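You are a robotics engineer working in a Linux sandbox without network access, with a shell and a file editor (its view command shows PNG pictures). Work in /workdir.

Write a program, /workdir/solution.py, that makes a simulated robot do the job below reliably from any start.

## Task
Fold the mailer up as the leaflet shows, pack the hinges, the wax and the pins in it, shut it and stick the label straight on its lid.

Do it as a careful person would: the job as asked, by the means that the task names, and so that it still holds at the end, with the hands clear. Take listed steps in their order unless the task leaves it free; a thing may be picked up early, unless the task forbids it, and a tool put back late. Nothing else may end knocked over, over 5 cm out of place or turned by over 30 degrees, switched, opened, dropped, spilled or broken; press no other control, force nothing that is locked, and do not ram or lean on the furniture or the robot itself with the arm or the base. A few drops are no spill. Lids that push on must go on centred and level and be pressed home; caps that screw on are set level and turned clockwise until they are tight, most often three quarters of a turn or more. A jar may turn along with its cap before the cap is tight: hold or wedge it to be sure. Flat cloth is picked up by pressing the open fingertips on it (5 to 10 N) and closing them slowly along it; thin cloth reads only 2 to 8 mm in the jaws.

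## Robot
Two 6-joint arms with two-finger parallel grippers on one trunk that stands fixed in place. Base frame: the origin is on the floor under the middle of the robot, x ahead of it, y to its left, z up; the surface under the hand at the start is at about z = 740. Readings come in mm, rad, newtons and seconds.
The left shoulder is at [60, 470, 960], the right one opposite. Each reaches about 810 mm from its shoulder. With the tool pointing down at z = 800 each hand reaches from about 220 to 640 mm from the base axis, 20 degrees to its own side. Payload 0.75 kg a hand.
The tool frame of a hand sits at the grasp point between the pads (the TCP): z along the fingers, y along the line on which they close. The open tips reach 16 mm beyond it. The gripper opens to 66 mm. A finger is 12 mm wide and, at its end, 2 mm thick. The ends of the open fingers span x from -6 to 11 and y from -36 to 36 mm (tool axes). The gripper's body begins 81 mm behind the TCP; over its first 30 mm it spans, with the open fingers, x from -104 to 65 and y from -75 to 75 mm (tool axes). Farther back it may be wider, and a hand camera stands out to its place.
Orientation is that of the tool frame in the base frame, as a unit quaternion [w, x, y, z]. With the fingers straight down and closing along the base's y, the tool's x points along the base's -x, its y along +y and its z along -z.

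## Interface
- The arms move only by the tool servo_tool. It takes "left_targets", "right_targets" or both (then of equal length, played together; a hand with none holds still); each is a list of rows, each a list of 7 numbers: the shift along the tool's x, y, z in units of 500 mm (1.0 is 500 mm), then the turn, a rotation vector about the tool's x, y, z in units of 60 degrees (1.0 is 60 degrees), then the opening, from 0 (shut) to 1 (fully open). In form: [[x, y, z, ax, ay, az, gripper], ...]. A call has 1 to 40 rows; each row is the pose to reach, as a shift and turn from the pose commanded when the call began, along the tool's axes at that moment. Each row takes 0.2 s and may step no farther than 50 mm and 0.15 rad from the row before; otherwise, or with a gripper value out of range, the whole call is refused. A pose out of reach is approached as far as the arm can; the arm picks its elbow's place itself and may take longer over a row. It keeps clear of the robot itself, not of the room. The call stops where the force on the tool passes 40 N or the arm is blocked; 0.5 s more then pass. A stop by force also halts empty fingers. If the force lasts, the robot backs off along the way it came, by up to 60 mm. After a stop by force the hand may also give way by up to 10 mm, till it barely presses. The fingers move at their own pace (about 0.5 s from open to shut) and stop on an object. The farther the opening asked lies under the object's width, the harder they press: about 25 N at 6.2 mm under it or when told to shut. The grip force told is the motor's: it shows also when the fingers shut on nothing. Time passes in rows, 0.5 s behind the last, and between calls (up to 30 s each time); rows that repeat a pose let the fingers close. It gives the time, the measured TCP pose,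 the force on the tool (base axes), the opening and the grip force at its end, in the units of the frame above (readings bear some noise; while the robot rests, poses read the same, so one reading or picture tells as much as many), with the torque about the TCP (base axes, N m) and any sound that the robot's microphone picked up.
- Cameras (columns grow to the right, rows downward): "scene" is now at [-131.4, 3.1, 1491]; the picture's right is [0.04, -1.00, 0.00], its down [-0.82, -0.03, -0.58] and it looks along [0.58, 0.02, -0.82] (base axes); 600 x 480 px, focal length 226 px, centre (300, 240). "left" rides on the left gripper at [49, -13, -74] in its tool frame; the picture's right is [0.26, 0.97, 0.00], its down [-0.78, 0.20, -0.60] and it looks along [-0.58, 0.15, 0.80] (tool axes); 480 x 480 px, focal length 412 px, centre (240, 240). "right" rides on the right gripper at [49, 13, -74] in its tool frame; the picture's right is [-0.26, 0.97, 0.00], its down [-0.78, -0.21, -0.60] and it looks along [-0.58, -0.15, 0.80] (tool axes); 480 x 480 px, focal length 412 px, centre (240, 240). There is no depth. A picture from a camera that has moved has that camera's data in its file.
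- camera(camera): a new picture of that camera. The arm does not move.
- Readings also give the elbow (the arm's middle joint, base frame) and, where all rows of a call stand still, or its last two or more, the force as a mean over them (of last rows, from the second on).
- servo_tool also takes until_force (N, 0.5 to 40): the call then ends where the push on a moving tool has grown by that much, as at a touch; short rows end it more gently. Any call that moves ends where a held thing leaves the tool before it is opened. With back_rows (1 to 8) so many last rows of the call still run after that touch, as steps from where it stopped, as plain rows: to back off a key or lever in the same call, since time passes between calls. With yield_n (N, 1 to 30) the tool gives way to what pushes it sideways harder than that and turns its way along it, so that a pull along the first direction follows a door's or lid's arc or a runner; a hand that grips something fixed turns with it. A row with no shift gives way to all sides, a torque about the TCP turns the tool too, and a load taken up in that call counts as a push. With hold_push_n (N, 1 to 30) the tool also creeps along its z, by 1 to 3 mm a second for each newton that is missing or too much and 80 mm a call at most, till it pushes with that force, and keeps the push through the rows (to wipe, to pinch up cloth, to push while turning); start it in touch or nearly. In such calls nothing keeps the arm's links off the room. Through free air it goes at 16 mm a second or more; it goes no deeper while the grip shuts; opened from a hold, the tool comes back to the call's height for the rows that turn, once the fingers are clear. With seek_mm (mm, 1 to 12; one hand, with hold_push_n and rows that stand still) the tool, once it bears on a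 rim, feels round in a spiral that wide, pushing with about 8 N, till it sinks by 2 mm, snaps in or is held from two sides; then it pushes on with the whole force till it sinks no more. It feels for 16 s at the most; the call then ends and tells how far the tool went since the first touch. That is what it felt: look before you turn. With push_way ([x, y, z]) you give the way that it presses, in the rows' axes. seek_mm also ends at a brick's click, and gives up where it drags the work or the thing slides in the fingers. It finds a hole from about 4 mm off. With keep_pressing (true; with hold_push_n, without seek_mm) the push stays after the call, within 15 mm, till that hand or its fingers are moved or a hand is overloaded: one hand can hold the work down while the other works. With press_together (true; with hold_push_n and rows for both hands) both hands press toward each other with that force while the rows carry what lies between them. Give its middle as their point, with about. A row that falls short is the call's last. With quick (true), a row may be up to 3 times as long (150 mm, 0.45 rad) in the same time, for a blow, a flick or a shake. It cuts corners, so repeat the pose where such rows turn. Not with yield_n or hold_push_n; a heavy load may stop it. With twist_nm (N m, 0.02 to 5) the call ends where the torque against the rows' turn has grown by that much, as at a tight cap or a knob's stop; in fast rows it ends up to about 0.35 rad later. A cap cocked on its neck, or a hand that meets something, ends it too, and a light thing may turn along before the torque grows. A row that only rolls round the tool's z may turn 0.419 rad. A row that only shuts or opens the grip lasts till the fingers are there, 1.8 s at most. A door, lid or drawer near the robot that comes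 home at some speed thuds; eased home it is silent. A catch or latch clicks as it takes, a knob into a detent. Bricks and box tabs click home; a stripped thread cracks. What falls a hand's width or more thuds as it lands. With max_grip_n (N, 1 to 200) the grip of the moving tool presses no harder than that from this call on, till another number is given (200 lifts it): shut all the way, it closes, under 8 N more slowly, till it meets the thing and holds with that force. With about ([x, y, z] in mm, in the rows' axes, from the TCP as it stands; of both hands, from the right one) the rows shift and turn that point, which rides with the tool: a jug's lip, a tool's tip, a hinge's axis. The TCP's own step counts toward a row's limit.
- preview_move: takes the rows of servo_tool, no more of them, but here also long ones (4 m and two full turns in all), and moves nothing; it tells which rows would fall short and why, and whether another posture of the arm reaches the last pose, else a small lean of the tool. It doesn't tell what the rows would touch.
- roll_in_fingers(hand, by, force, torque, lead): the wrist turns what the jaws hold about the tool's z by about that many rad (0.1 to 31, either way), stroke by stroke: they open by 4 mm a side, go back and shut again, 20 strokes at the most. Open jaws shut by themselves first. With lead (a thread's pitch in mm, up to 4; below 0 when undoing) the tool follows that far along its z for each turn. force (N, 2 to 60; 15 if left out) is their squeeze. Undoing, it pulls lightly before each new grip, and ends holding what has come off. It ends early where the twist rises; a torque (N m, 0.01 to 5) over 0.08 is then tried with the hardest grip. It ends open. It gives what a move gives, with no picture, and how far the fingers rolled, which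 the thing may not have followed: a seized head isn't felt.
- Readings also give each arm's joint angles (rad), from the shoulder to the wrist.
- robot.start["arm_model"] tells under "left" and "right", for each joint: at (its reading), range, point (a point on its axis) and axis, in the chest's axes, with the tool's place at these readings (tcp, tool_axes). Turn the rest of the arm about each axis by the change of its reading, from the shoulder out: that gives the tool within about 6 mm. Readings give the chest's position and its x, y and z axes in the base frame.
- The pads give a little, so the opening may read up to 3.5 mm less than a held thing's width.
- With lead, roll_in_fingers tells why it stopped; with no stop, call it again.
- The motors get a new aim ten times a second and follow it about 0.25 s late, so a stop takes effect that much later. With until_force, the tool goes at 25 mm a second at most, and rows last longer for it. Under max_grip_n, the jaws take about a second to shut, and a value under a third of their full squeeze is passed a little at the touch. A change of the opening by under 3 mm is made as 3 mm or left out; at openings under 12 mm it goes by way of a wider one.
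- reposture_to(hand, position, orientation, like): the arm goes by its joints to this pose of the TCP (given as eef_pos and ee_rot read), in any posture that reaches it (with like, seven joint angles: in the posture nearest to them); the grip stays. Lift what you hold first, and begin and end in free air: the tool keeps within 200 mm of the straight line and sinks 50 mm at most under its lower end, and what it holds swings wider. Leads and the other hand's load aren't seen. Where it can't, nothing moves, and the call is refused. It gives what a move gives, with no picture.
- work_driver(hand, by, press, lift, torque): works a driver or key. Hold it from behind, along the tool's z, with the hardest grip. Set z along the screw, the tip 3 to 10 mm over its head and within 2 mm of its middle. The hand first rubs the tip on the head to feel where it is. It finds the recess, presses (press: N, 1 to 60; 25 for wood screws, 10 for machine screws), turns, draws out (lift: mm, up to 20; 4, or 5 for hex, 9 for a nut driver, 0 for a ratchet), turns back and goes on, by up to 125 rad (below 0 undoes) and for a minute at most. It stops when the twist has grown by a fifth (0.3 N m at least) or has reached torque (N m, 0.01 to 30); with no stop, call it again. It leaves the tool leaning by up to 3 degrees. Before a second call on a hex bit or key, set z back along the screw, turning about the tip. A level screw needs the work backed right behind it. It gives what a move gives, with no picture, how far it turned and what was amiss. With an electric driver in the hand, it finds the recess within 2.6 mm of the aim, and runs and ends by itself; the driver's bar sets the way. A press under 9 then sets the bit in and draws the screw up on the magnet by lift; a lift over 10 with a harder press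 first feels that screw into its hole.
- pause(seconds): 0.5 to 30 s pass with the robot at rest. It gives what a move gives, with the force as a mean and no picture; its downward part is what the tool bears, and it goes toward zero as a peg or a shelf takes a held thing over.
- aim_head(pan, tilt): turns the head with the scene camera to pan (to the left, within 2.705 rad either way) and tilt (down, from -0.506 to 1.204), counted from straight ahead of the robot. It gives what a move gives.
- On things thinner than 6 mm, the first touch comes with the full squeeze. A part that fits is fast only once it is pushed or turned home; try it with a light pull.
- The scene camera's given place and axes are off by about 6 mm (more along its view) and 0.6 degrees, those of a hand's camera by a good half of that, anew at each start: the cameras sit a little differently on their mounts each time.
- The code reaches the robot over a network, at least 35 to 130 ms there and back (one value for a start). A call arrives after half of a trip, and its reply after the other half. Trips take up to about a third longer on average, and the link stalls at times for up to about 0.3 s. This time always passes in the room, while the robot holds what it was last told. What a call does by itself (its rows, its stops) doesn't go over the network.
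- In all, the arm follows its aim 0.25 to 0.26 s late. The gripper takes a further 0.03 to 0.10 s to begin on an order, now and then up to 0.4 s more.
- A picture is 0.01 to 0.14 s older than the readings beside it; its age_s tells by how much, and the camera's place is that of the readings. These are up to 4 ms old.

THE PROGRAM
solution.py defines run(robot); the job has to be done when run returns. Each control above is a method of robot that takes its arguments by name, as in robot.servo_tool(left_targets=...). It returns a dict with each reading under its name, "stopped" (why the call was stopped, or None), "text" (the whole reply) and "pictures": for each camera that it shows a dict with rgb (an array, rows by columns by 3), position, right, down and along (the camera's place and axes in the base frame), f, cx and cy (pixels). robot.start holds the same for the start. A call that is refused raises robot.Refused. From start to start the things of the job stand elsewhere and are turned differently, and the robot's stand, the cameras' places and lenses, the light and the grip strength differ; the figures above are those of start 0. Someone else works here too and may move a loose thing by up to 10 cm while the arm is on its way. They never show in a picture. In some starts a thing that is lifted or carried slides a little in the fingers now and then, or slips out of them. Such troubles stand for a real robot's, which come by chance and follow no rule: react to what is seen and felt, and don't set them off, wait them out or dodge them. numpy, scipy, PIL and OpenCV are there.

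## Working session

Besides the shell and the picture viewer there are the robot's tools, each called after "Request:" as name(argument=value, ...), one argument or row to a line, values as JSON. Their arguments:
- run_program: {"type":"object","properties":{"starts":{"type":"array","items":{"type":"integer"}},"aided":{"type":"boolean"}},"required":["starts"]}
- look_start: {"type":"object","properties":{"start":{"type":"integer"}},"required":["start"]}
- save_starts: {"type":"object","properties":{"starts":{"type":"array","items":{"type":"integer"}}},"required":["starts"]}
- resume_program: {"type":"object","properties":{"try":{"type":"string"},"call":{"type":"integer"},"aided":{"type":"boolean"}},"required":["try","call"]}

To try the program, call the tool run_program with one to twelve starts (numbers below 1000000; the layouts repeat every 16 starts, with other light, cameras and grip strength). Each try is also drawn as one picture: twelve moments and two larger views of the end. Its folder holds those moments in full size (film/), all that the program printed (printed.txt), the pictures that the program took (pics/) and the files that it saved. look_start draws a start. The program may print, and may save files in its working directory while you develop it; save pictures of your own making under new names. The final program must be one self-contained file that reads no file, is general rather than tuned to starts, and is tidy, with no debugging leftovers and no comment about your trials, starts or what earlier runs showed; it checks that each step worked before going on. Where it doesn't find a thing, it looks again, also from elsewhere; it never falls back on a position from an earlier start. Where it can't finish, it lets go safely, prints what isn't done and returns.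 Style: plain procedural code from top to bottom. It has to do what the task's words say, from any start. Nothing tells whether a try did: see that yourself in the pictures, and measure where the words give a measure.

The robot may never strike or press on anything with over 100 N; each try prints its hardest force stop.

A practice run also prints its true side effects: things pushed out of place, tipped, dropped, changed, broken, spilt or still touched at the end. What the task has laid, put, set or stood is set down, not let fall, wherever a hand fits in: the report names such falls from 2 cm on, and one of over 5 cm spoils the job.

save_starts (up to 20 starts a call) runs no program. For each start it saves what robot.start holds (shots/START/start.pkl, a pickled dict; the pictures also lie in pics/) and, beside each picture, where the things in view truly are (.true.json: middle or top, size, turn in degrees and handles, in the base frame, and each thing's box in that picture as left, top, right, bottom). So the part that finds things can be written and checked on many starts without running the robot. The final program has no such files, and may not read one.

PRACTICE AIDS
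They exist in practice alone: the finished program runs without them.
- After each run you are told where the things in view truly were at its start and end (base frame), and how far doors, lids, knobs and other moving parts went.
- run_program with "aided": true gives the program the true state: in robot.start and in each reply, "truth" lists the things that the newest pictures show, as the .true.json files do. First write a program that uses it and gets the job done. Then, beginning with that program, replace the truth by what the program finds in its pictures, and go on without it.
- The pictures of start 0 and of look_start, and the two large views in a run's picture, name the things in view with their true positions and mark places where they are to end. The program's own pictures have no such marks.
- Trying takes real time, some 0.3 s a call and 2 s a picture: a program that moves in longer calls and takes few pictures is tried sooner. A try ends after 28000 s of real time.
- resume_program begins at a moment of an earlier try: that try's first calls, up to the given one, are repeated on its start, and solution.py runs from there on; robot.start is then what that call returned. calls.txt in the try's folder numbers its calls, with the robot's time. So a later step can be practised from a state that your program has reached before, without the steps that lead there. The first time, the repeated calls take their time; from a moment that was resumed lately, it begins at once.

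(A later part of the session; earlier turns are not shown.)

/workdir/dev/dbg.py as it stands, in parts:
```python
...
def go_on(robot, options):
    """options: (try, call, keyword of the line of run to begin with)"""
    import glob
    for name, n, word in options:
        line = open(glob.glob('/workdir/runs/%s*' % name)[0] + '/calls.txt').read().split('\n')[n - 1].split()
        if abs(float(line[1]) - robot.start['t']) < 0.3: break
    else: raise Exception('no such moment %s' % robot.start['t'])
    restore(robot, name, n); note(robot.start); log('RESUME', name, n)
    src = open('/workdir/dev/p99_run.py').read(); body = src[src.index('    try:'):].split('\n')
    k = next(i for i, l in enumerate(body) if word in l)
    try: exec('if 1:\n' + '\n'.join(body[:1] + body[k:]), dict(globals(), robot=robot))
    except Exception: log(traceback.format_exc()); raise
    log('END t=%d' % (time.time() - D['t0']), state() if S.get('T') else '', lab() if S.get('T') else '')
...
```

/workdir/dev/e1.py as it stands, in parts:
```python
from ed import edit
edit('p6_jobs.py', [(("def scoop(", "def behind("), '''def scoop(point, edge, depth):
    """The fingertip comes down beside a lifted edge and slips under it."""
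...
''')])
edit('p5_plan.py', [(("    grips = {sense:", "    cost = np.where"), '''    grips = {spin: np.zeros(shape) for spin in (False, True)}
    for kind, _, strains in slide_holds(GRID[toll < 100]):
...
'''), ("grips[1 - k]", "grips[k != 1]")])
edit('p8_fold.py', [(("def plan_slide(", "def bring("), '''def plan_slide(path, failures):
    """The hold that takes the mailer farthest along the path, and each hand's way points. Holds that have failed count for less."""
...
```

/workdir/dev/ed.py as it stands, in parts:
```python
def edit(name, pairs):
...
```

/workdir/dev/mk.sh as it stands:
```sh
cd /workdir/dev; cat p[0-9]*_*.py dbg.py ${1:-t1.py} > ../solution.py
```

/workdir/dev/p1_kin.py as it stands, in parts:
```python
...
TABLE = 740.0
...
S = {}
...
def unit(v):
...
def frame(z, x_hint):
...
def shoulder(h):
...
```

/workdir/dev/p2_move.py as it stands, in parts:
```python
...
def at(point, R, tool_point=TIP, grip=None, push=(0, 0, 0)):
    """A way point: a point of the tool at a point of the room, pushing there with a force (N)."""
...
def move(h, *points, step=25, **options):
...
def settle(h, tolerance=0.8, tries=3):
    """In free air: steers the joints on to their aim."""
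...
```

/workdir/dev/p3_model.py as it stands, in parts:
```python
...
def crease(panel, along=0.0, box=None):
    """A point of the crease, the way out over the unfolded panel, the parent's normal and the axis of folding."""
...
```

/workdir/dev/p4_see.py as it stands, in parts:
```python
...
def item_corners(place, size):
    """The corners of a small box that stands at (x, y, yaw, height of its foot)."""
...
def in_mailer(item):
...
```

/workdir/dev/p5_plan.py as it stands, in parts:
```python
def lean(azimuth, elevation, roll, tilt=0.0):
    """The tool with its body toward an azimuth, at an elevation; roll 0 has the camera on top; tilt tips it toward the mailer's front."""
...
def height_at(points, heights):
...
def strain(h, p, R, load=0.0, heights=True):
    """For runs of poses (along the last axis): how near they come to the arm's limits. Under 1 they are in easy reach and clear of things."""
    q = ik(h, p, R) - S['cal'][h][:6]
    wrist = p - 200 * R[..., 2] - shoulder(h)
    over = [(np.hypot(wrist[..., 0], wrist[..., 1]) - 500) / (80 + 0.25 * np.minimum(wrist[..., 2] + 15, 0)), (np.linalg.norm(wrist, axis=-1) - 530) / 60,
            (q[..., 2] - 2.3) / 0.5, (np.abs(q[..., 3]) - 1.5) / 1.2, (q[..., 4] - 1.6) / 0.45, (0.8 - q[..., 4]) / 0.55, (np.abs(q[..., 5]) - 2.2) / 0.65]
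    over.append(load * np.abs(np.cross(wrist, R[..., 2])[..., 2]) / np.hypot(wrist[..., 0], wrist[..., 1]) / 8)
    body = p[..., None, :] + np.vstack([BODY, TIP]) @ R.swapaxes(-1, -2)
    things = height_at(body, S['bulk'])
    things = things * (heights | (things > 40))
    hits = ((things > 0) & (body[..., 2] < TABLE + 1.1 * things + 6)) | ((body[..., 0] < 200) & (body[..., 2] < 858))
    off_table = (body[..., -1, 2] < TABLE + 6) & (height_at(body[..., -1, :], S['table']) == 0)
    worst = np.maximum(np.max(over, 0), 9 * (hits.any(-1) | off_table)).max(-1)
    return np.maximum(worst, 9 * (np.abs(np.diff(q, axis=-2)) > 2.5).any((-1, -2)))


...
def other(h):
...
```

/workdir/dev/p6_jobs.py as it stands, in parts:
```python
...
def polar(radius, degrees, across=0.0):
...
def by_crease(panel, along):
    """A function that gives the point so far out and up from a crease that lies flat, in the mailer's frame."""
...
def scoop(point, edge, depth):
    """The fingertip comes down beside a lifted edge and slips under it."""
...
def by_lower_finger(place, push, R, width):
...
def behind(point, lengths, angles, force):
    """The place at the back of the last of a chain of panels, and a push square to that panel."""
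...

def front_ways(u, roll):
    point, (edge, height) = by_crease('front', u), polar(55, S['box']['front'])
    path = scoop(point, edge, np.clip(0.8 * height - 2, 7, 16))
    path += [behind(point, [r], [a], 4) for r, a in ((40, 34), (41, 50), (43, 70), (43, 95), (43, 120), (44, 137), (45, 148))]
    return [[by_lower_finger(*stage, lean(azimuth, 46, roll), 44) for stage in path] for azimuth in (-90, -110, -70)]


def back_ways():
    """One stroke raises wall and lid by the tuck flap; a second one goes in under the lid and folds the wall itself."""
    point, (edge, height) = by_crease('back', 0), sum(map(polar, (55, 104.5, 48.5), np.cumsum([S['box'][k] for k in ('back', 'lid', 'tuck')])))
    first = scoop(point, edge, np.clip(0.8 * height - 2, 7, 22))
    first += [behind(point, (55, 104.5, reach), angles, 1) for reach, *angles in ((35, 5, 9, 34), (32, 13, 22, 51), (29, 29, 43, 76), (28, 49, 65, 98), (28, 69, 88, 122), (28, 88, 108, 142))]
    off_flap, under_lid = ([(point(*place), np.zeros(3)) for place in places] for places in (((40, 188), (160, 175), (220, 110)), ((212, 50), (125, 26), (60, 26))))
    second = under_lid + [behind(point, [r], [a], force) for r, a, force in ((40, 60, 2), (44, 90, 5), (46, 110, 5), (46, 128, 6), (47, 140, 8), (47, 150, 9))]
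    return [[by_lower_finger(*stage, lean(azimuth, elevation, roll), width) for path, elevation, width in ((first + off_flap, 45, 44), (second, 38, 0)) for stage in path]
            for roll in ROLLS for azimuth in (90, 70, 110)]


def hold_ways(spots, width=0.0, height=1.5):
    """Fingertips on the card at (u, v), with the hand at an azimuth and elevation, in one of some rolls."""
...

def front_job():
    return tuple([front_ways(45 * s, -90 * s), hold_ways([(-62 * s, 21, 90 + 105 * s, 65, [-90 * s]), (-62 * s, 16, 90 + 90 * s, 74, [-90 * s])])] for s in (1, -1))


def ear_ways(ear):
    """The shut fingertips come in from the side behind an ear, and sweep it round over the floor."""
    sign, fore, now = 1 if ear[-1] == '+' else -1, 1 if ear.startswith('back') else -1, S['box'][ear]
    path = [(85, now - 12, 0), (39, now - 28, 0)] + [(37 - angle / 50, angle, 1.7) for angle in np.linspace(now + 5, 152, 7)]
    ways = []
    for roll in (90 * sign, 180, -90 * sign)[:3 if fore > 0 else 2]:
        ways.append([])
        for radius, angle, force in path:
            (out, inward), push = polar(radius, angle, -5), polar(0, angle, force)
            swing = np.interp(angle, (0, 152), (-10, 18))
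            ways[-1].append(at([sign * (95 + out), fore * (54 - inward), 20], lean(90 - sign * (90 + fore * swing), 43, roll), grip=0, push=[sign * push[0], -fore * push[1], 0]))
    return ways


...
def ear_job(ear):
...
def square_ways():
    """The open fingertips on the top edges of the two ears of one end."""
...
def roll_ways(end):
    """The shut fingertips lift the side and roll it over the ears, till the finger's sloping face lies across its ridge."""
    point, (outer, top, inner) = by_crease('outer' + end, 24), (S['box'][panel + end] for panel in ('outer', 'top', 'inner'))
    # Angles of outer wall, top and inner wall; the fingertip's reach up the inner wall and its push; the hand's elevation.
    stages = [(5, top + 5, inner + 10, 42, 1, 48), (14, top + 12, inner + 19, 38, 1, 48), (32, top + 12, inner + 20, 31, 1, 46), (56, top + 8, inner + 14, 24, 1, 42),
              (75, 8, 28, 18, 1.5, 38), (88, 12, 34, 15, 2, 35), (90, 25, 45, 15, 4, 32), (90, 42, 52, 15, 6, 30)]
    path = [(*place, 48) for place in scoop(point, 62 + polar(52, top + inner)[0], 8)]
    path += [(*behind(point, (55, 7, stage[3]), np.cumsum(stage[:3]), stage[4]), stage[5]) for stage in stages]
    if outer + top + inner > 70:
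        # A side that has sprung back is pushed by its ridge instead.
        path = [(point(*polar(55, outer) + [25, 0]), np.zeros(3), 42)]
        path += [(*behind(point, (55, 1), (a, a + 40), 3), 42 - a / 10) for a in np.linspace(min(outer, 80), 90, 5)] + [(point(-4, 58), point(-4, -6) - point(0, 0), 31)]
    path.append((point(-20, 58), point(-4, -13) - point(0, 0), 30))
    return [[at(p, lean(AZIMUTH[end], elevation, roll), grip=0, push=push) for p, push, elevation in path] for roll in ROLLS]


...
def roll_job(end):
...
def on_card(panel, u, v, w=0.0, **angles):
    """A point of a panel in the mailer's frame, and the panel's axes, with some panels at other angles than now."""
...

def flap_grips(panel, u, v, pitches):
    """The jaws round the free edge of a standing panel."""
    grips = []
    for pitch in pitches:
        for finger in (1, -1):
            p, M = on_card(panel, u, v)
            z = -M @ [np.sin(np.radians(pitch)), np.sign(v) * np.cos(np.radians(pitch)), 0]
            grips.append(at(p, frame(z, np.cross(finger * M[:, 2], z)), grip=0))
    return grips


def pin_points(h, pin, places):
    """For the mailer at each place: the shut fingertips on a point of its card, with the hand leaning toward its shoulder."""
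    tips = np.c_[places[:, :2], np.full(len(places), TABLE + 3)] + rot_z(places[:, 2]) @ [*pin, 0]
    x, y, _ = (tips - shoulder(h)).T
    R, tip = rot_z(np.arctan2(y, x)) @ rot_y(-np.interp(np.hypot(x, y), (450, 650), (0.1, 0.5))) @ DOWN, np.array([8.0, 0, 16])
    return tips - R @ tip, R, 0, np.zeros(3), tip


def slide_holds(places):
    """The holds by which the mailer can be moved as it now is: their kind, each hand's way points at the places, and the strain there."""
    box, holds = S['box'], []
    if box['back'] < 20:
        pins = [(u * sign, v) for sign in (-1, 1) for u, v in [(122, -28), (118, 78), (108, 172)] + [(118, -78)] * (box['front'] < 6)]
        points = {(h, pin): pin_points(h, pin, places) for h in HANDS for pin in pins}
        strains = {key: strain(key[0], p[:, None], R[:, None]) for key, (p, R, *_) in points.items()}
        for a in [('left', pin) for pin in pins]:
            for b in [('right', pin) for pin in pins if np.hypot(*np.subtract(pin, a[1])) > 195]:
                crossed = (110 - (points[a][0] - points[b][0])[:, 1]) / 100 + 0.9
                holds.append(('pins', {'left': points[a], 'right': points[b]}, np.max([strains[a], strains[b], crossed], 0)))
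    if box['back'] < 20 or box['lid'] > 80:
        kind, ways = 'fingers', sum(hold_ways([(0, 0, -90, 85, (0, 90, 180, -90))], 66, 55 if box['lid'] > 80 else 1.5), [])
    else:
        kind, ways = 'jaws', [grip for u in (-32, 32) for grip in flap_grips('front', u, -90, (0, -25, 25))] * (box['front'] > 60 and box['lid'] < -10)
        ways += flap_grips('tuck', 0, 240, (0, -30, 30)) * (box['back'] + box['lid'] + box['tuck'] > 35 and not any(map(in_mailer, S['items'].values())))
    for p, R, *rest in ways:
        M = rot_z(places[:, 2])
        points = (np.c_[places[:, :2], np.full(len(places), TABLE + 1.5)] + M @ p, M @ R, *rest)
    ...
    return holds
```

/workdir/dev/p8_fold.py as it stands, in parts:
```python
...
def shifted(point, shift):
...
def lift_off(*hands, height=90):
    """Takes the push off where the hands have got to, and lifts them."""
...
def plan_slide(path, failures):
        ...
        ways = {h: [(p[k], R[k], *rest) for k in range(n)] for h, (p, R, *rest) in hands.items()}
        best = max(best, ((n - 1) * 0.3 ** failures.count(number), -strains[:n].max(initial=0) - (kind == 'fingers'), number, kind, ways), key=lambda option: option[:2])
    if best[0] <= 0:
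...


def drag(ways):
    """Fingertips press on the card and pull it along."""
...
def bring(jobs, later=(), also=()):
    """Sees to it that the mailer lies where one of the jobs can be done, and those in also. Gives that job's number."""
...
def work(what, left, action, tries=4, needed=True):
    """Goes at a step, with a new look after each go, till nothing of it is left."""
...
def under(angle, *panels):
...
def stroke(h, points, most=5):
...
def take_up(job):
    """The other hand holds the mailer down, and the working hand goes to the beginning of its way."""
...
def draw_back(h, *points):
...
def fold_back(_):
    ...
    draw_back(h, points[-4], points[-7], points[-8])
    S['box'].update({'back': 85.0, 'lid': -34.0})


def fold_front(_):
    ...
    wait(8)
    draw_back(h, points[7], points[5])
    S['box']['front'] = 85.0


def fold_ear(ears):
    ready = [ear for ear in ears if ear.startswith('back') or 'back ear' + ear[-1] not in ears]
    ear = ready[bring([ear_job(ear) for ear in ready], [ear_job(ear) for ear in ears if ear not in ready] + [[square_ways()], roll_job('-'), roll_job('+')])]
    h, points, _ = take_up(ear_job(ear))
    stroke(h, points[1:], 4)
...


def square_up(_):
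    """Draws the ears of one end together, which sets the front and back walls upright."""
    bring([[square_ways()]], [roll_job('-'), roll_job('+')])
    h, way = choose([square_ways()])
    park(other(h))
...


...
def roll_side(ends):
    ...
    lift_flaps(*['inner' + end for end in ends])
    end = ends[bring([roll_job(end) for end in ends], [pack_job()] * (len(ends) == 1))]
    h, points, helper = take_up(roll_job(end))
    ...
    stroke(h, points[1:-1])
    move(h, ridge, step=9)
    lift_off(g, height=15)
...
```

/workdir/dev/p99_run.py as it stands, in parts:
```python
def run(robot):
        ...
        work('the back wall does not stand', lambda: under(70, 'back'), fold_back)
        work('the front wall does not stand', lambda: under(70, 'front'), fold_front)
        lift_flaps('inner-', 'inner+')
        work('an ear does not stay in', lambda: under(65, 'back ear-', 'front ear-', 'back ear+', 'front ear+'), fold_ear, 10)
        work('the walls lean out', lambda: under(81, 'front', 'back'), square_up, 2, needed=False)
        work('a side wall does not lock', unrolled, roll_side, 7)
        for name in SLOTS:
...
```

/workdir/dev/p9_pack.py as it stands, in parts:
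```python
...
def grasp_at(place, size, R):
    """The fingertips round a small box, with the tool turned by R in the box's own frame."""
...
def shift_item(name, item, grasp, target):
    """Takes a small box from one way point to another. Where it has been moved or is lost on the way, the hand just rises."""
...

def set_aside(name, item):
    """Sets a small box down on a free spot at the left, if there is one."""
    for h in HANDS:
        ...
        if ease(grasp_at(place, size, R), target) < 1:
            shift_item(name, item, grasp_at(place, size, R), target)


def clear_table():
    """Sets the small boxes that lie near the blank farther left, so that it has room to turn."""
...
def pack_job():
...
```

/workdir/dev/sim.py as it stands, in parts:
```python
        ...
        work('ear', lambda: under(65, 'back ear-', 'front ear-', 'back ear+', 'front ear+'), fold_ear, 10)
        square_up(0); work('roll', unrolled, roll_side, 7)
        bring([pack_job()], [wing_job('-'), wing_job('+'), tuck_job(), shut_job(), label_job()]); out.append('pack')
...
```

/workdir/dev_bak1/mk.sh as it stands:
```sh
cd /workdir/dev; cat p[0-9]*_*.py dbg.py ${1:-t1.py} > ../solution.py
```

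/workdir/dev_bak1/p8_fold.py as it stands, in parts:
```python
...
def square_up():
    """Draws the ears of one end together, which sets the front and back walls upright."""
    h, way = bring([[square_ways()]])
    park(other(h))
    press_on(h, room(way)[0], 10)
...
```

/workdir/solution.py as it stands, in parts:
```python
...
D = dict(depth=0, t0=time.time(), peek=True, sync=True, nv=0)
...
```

```bash
cd /workdir/dev; python - <<'E'
from ed import edit
edit('p6_jobs.py', [
(("def front_ways", "def back_ways"), '''def front_ways(s):
    """The push also goes sideways, toward the holding hand, so that the mailer does not turn about it."""
    point, (edge, height) = by_crease('front', 32 * s), polar(55, S['box']['front'])
    path = [(*stage, 44) for stage in scoop(point, edge, np.clip(0.8 * height - 2, 7, 16))]
    for r, angle, force, width in ((40, 34, 2, 44), (41, 50, 3, 44), (43, 70, 4, 30), (43, 95, 4, 0), (43, 120, 5, 0), (44, 137, 5, 0), (45, 149, 6, 0), (45, 158, 6, 0)):
        place, push = behind(point, [r], [angle], force)
        path.append((place, push - [0.45 * s * push[1], 0, 0], width))
    return [[by_lower_finger(place, push, lean(swing * s - 90, 46, -90 * s), width) for place, push, width in path] for swing in (25, 40, 12)]


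'''),
("(46, 128, 6), (47, 140, 8), (47, 150, 9))]", "(46, 128, 6), (47, 144, 8), (47, 157, 10))]"),
(("def front_job", "def ear_ways"), '''def front_job():
    return tuple([front_ways(s), hold_ways([(-25 * s, 22, 90 + swing * s, elevation, [-90 * s]) for swing, elevation in ((90, 65), (90, 70), (82, 68))])] for s in (1, -1))


'''),
('''    """The shut fingertips lift the side and roll it over the ears, till the finger's sloping face lies across its ridge."""''',
 '''    """The shut fingertips nudge both ears in, then lift the side and roll it over them, till the finger's sloping face lies across its ridge."""'''),
("    path = [(*place, 48) for place in scoop(point, 62 + polar(52, top + inner)[0], 8)]\n",
 "    path = [(point(out, 26) - [0, back, 0], point(-force, 0) - point(0, 0), 48) for back in (44, 4) for out, force in ((26, 0), (-5, 0.7), (26, 0))] + [(point(124, 60), np.zeros(3), 48)]\n"
 "    path += [(*place, 48) for place in scoop(point, 62 + polar(52, top + inner)[0], 8)]\n"),
("        path = [(point(*polar(55, outer) + [25, 0]), np.zeros(3), 42)]\n", "        path = [(point(*polar(55, outer) + [25, 0]), np.zeros(3), 42)] * 8\n"),
(("def flap_grips", "def pin_points"), '''def flap_grips(panel, u, v, pitches, **angles):
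    """The jaws round the free edge of a standing panel."""
    grips = []
    for pitch in pitches:
        for finger in (1, -1):
            p, M = on_card(panel, u, v, **angles)
            z = -M @ [np.sin(np.radians(pitch)), np.sign(v) * np.cos(np.radians(pitch)), 0]
            grips.append(at(p, frame(z, np.cross(finger * M[:, 2], z)), grip=0))
    return grips


'''),
(("    if box['back'] < 20 or box['lid'] > 80:", "    for p, R, *rest in ways:"), '''    standing, empty = box['back'] >= 20 and box['lid'] <= 80, not any(map(in_mailer, S['items'].values()))
    presses = sum(hold_ways([(0, 0, -90, 85, [0] if standing else (0, 90, 180, -90))], 66, 55 if box['lid'] > 80 else 1.5), []) * (not standing or (empty and box['lid'] < -10))
    grips = [grip for u in (-32, 32) for grip in flap_grips('front', u, -90, (0, -25, 25), front=86)] * (box['front'] > 60 and box['lid'] < -10)
    grips += flap_grips('tuck', 0, 240, (0, -30, 30)) * (standing and empty and box['back'] + box['lid'] + box['tuck'] > 35)
'''),
("    for p, R, *rest in ways:\n", "    for kind, (p, R, *rest) in [('fingers', press) for press in presses] + [('jaws', grip) for grip in grips]:\n"),
])
edit('p5_plan.py', [
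("    off_table = (body[..., -1, 2] < TABLE + 6) & (height_at(body[..., -1, :], S['table']) == 0)\n",
 "    tips = [body[..., -1, :] + side * (np.asarray(load) > 0)[..., None] * R[..., 1] for side in (-42, 42)]\n"
 "    off_table = (body[..., -1, 2] < TABLE + 6) & (height_at(np.array(tips), S['table']) == 0).any(0)\n"),
])
edit('p8_fold.py', [
("((n - 1) * 0.3 ** failures.count(number), -strains[:n].max(initial=0) - (kind == 'fingers'), number, kind, ways)", "((n - 1) * 0.3 ** (failures.count(number) + (kind == 'fingers') / 2), -strains[:n].max(initial=0), number, kind, ways)"),
("    draw_back(h, points[7], points[5])\n    S['box']['front'] = 85.0", "    draw_back(h, points[7], points[6], shifted(points[6], 25 * crease('front')[1]))\n    S['box']['front'] = 90.0"),
("S['box'].update({'back': 85.0, 'lid': -34.0})", "S['box'].update({'back': 86.0, 'lid': -35.0})"),
("    bring([[square_ways()]], [roll_job('-'), roll_job('+')])\n", "    bring([[square_ways()]])\n"),
("[[square_ways()], roll_job('-'), roll_job('+')])]\n    h, points, _ = take_up(ear_job(ear))", "[roll_job('-'), roll_job('+')])]\n    h, points, _ = take_up(ear_job(ear))"),
(("    end = ends[bring([roll_job(end) for end in ends]", "    move(h, ridge, step=9)"), '''    if len(ends) == 2:
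        bring([roll_job(end) for end in ends], also=[[square_ways()]])
        work('the walls lean out', lambda: under(84, 'front', 'back'), square_up, 1, needed=False)
    end = ends[bring([roll_job(end) for end in ends], [pack_job()] * (len(ends) == 1))]
    h, points, helper = take_up(roll_job(end))
    g, ridge, inward, clicks = other(h), points[-1], -crease('outer' + end)[1], S['clicks']
    move(h, *points[1:8], step=12)
    settle(h)
    stroke(h, points[8:-1])
'''),
])
edit('p9_pack.py', [
('''def set_aside(name, item):
    """Sets a small box down on a free spot at the left, if there is one."""''', '''def draw_nearer(item):
    """Presses the fingertips on a small box that cannot be taken where it lies, and drags it toward the middle of the hand's reach."""
    top = item_corners(*item)[:4].mean(0)
    x, y, _ = shoulder('left') - top
    R = lean(np.degrees(np.arctan2(y, x)), np.interp(np.hypot(x, y), (400, 620), (85, 52)), 0)
    drag({'left': [at(top + k * np.sign(np.hypot(x, y) - 400) * unit([x, y, 0]), R, np.array([-2.0, 0, 16]), 0) for k in range(0, 91, 15)]})
    lift_off('left')


def set_aside(name, item):
    """Sets a small box down on a free spot at the left, if there is one."""'''),
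("            shift_item(name, item, grasp_at(place, size, R), target)\n", "            shift_item(name, item, grasp_at(place, size, R), target)\n        elif not in_mailer(item):\n            draw_nearer(item)\n"),
])
edit('p99_run.py', [
("        work('the front wall does not stand', lambda: under(70, 'front'), fold_front)\n",
 "        work('the back wall leans out', lambda: under(81, 'back'), fold_back, 1, needed=False)\n        work('the front wall does not stand', lambda: under(70, 'front'), fold_front)\n        work('the front wall leans out', lambda: under(84, 'front'), fold_front, 2, needed=False)\n"),
("        work('the walls lean out', lambda: under(81, 'front', 'back'), square_up, 2, needed=False)\n", ""),
])
E
sed -i 's/square_up(0); work/work/' sim.py; grep -n "def lean" -A3 p5_plan.py | head -5; sed -n '/def fold_back/,/^def fold_front/p' p8_fold.py; cd /tmp; (python /workdir/dev/sim.py 0 2 5 7 8 10 > /tmp/s1.txt 2>&1 &) ; python /workdir/dev/sim.py 3 9 11 12 15 > /tmp/s2.txt 2>&1; sleep 45; cat /tmp/s1.txt /tmp/s2.txt
```

```text
1:def lean(azimuth, elevation, roll, tilt=0.0):
2-    """The tool with its body toward an azimuth, at an elevation; roll 0 has the camera on top; tilt tips it toward the mailer's front."""
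3-    back, e = rot_z(np.radians(azimuth))[:, 0], np.radians(elevation)
4-    return turn([1, 0, 0], tilt) @ frame(-np.cos(e) * back - np.sin(e) * UP, np.cos(e) * UP - np.sin(e) * back) @ rot_z(np.radians(roll))
def fold_back(_):
    """Folds the back wall well past upright, since card springs back; the holding hand meanwhile bends the lid out of the way."""
    lift_flaps('tuck')
    bring([back_job()], [[pinch_ways('front')], front_job()])
    raised = S['box']['back'] > 17
    h, points, holder = take_up([[way[12 * raised:] for way in back_ways()], back_job()[1]])
    if not raised:
        stroke(h, points[1:9])
        wait(6)
        move(h, *points[9:13], step=18)
    move(h, *points[-8:-6], step=12)
    stroke(h, points[-6:], 10)
    move(other(h), with_push(holder[1], -12 * UP), step=8)
    wait(8)
    draw_back(h, points[-4], points[-7], points[-8])
    S['box'].update({'back': 86.0, 'lid': -35.0})


def fold_front(_):
0 43s 11 v938/287 p>(380,0,23) pinL5 bacL6 j~(365,75,165) j>(365,75,-165) pinL3 froL4 j>(320,0,-90) pinL7 pinR7 earL7 j~(380,15,23) j>(380,15,83) earL3 earL5 j>(350,45,-105) earL2 squL0 rolL7 j>(335,-45,-90) rolR6 j>(335,105,-60) pack winL6 j>(365,-15,-135) winR4 j>(365,0,-45) tucL4 tucR7 preR0 lab7 <moL7
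2 35s 11 v824/73 p~(380,-15,-8) v420 p>(410,-30,23) pinL4 bacL4 j~(395,105,165) j>(380,105,-128) pinL3 froL5 j>(380,30,-105) pinR5 j>(395,0,-68) pinL3 j>(410,45,-90) earL5 earL5 j~(395,30,8) j>(380,15,83) earL3 earL5 squL0 rolR7 rolL9 j>(395,150,150) pack winR8 winR8 j>(380,0,53) tucR4 tucR4 preR1 lab5 <moL5
5 44s 14 v668/123 p~(440,120,165) p~(440,60,98) p>(425,-15,30) pinL4 bacL7 j~(395,90,165) j>(395,90,-165) pinL4 froL7 j>(380,30,-105) pinR5 j>(410,15,-60) pinL3 j>(395,45,-98) earL4 earL4 j~(395,15,15) j>(395,15,75) earL2 earL7 j>(380,165,90) squL0 rolR6 j>(380,-30,83) rolL4 j>(395,150,150) pack winR8 winR8 j>(395,0,45) tucR5 tucR5 preR2 lab4 <moL4
7 48s 11 v517/435 p~(410,-30,8) pinL7 bacL3 pinR9 j>(365,45,0) froR2 j>(320,0,-90) pinL7 pinR7 earL7 j~(380,0,23) j>(395,15,75) earL2 earL7 j~(410,0,-75) j>(425,-15,-105) earL3 squR0 rolL6 j~(410,-30,135) j>(410,-60,83) rolL4 j>(395,150,150) pack winR8 winR8 j>(380,0,53) tucR4 tucR4 preR1 lab5 <moL5
8 42s 23 v856/0 p~(455,135,-38) f~(470,120,-30) p~(455,0,23) v277 pinL5 p>(470,45,-8) bacL8 j~(425,255,-90) f>(485,255,-90) pinL4 f~(440,240,-83) j~(455,105,83) j~(455,30,173) j>(455,0,-165) froL2 j>(485,75,135) pinL3 j>(440,-45,60) pinR3 j>(425,-15,75) earL3 j>(410,15,83) earL4 j~(440,45,-120) j>(410,0,-98) earL6 earL5 squL0 rolL7 j~(455,15,135) j>(395,-45,90) rolL5 j>(395,135,90) pack j>(455,75,135) winR7 j>(485,60,150) winR7 j~(455,30,-98) j>(455,15,-45) tucL3 tucR14 preR3 lab13 <moL13
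10 37s 14 v978/9 p>(410,-15,23) v432 pinL4 p~(410,30,8) f>(395,60,0) bacL6 pinL9 j~(410,75,128) j>(395,0,-180) froL1 j>(380,30,-105) pinR5 j>(470,60,-53) pinL3 j>(380,60,-98) earL4 earL4 j>(380,45,83) earL4 earL4 j>(395,0,60) squR0 rolL8 j~(380,15,-90) rolL8 pack j>(410,60,128) winR5 j~(410,30,-8) j>(410,0,-38) winL6 tucL7 tucR9 preR1 lab9 <moL9
3 49s 13 v884/124 p>(455,-15,30) pinL3 bacL8 j~(365,75,165) j>(365,75,-165) pinL3 froL4 j>(425,30,143) pinL3 j>(395,0,60) pinR3 earL6 j~(350,45,-83) j>(350,45,-105) earL3 earL2 j>(365,120,-83) earR6 j>(365,15,-98) squL0 rolL6 j~(380,-30,98) j>(380,-30,83) rolL4 j>(395,150,150) pack winR8 winR8 j>(380,15,45) tucR5 tucR6 preR3 lab5 <moL5
9 53s 15 v967/95 p~(380,60,30) f>(365,0,30) v502 pinL6 p>(365,60,0) bacL5 pinL8 j~(395,90,128) j>(365,15,173) froL1 j>(425,30,143) pinL3 j>(380,15,53) pinR3 earL7 j~(350,75,-60) j>(350,45,-105) earL3 earL2 j>(380,75,83) earL7 j>(350,45,-105) squL0 rolL7 j>(350,15,90) rolL7 j>(395,150,150) pack winR8 winR8 j~(365,15,-75) j>(365,15,-38) tucL5 tucR8 preR0 lab5 <moL5
11 45s 17 v1073/3 p~(410,30,8) p>(395,0,23) v417 pinL5 bacL6 j~(365,75,165) j>(365,75,-165) pinL3 froL4 j>(425,30,143) pinL3 j~(455,45,-75) pinL7 j>(350,75,-105) earL4 earL4 j~(380,75,23) j>(395,60,60) earL5 j>(455,0,90) earL7 j~(440,30,8) j~(440,30,-60) j>(440,30,-75) squL0 rolR6 j>(380,15,-98) rolL6 pack j>(365,30,-53) winL3 j>(380,0,-135) winR4 j>(365,30,-30) tucL6 tucR9 preR1 lab7 <moL5
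12 43s 14 v1098/53 p~(365,15,-8) v350 p>(380,15,23) pinL5 bacL6 j~(365,75,165) j>(365,75,-165) pinL3 froL4 j>(320,0,-90) pinL7 pinR7 earL7 j~(395,15,60) earL5 j~(350,45,-83) j>(350,45,-105) earL2 j>(380,90,-83) earR5 j>(380,15,-98) squL0 rolL6 j~(380,-30,98) j>(395,-45,83) rolL4 j>(395,150,150) pack winR8 winR8 j>(365,15,45) tucR6 tucR4 preR3 lab7 <moL4
15 31s 19 v943/61 p~(335,120,-135) p~(365,90,-173) v471 p~(365,120,158) p>(350,90,150) pinR3 p~(410,75,98) p~(365,15,23) p>(365,15,8) bacL2 j~(290,45,-98) j>(335,75,-135) pinL3 froL5 j>(425,30,-60) pinL4 j~(365,-15,165) j>(395,0,128) pinL3 j>(380,30,68) earL1 j>(380,45,90) earL6 j>(380,135,98) earR6 j>(350,45,-105) earL2 squL0 rolL7 j~(365,-15,90) rolL5 j>(395,150,150) pack winR8 winR8 j>(380,0,53) tucR4 tucR4 preR1 lab5 <moL5
```

```bash
cd /workdir; cat > dev/t1.py <<'E'
D['spare'] = 2
_pack = pack
def pack(name):
    try: _pack(name)
    except Failed: pass
E
sh dev/mk.sh; python -c "exec(open('solution.py').read())"
```

```text
(no output)
```

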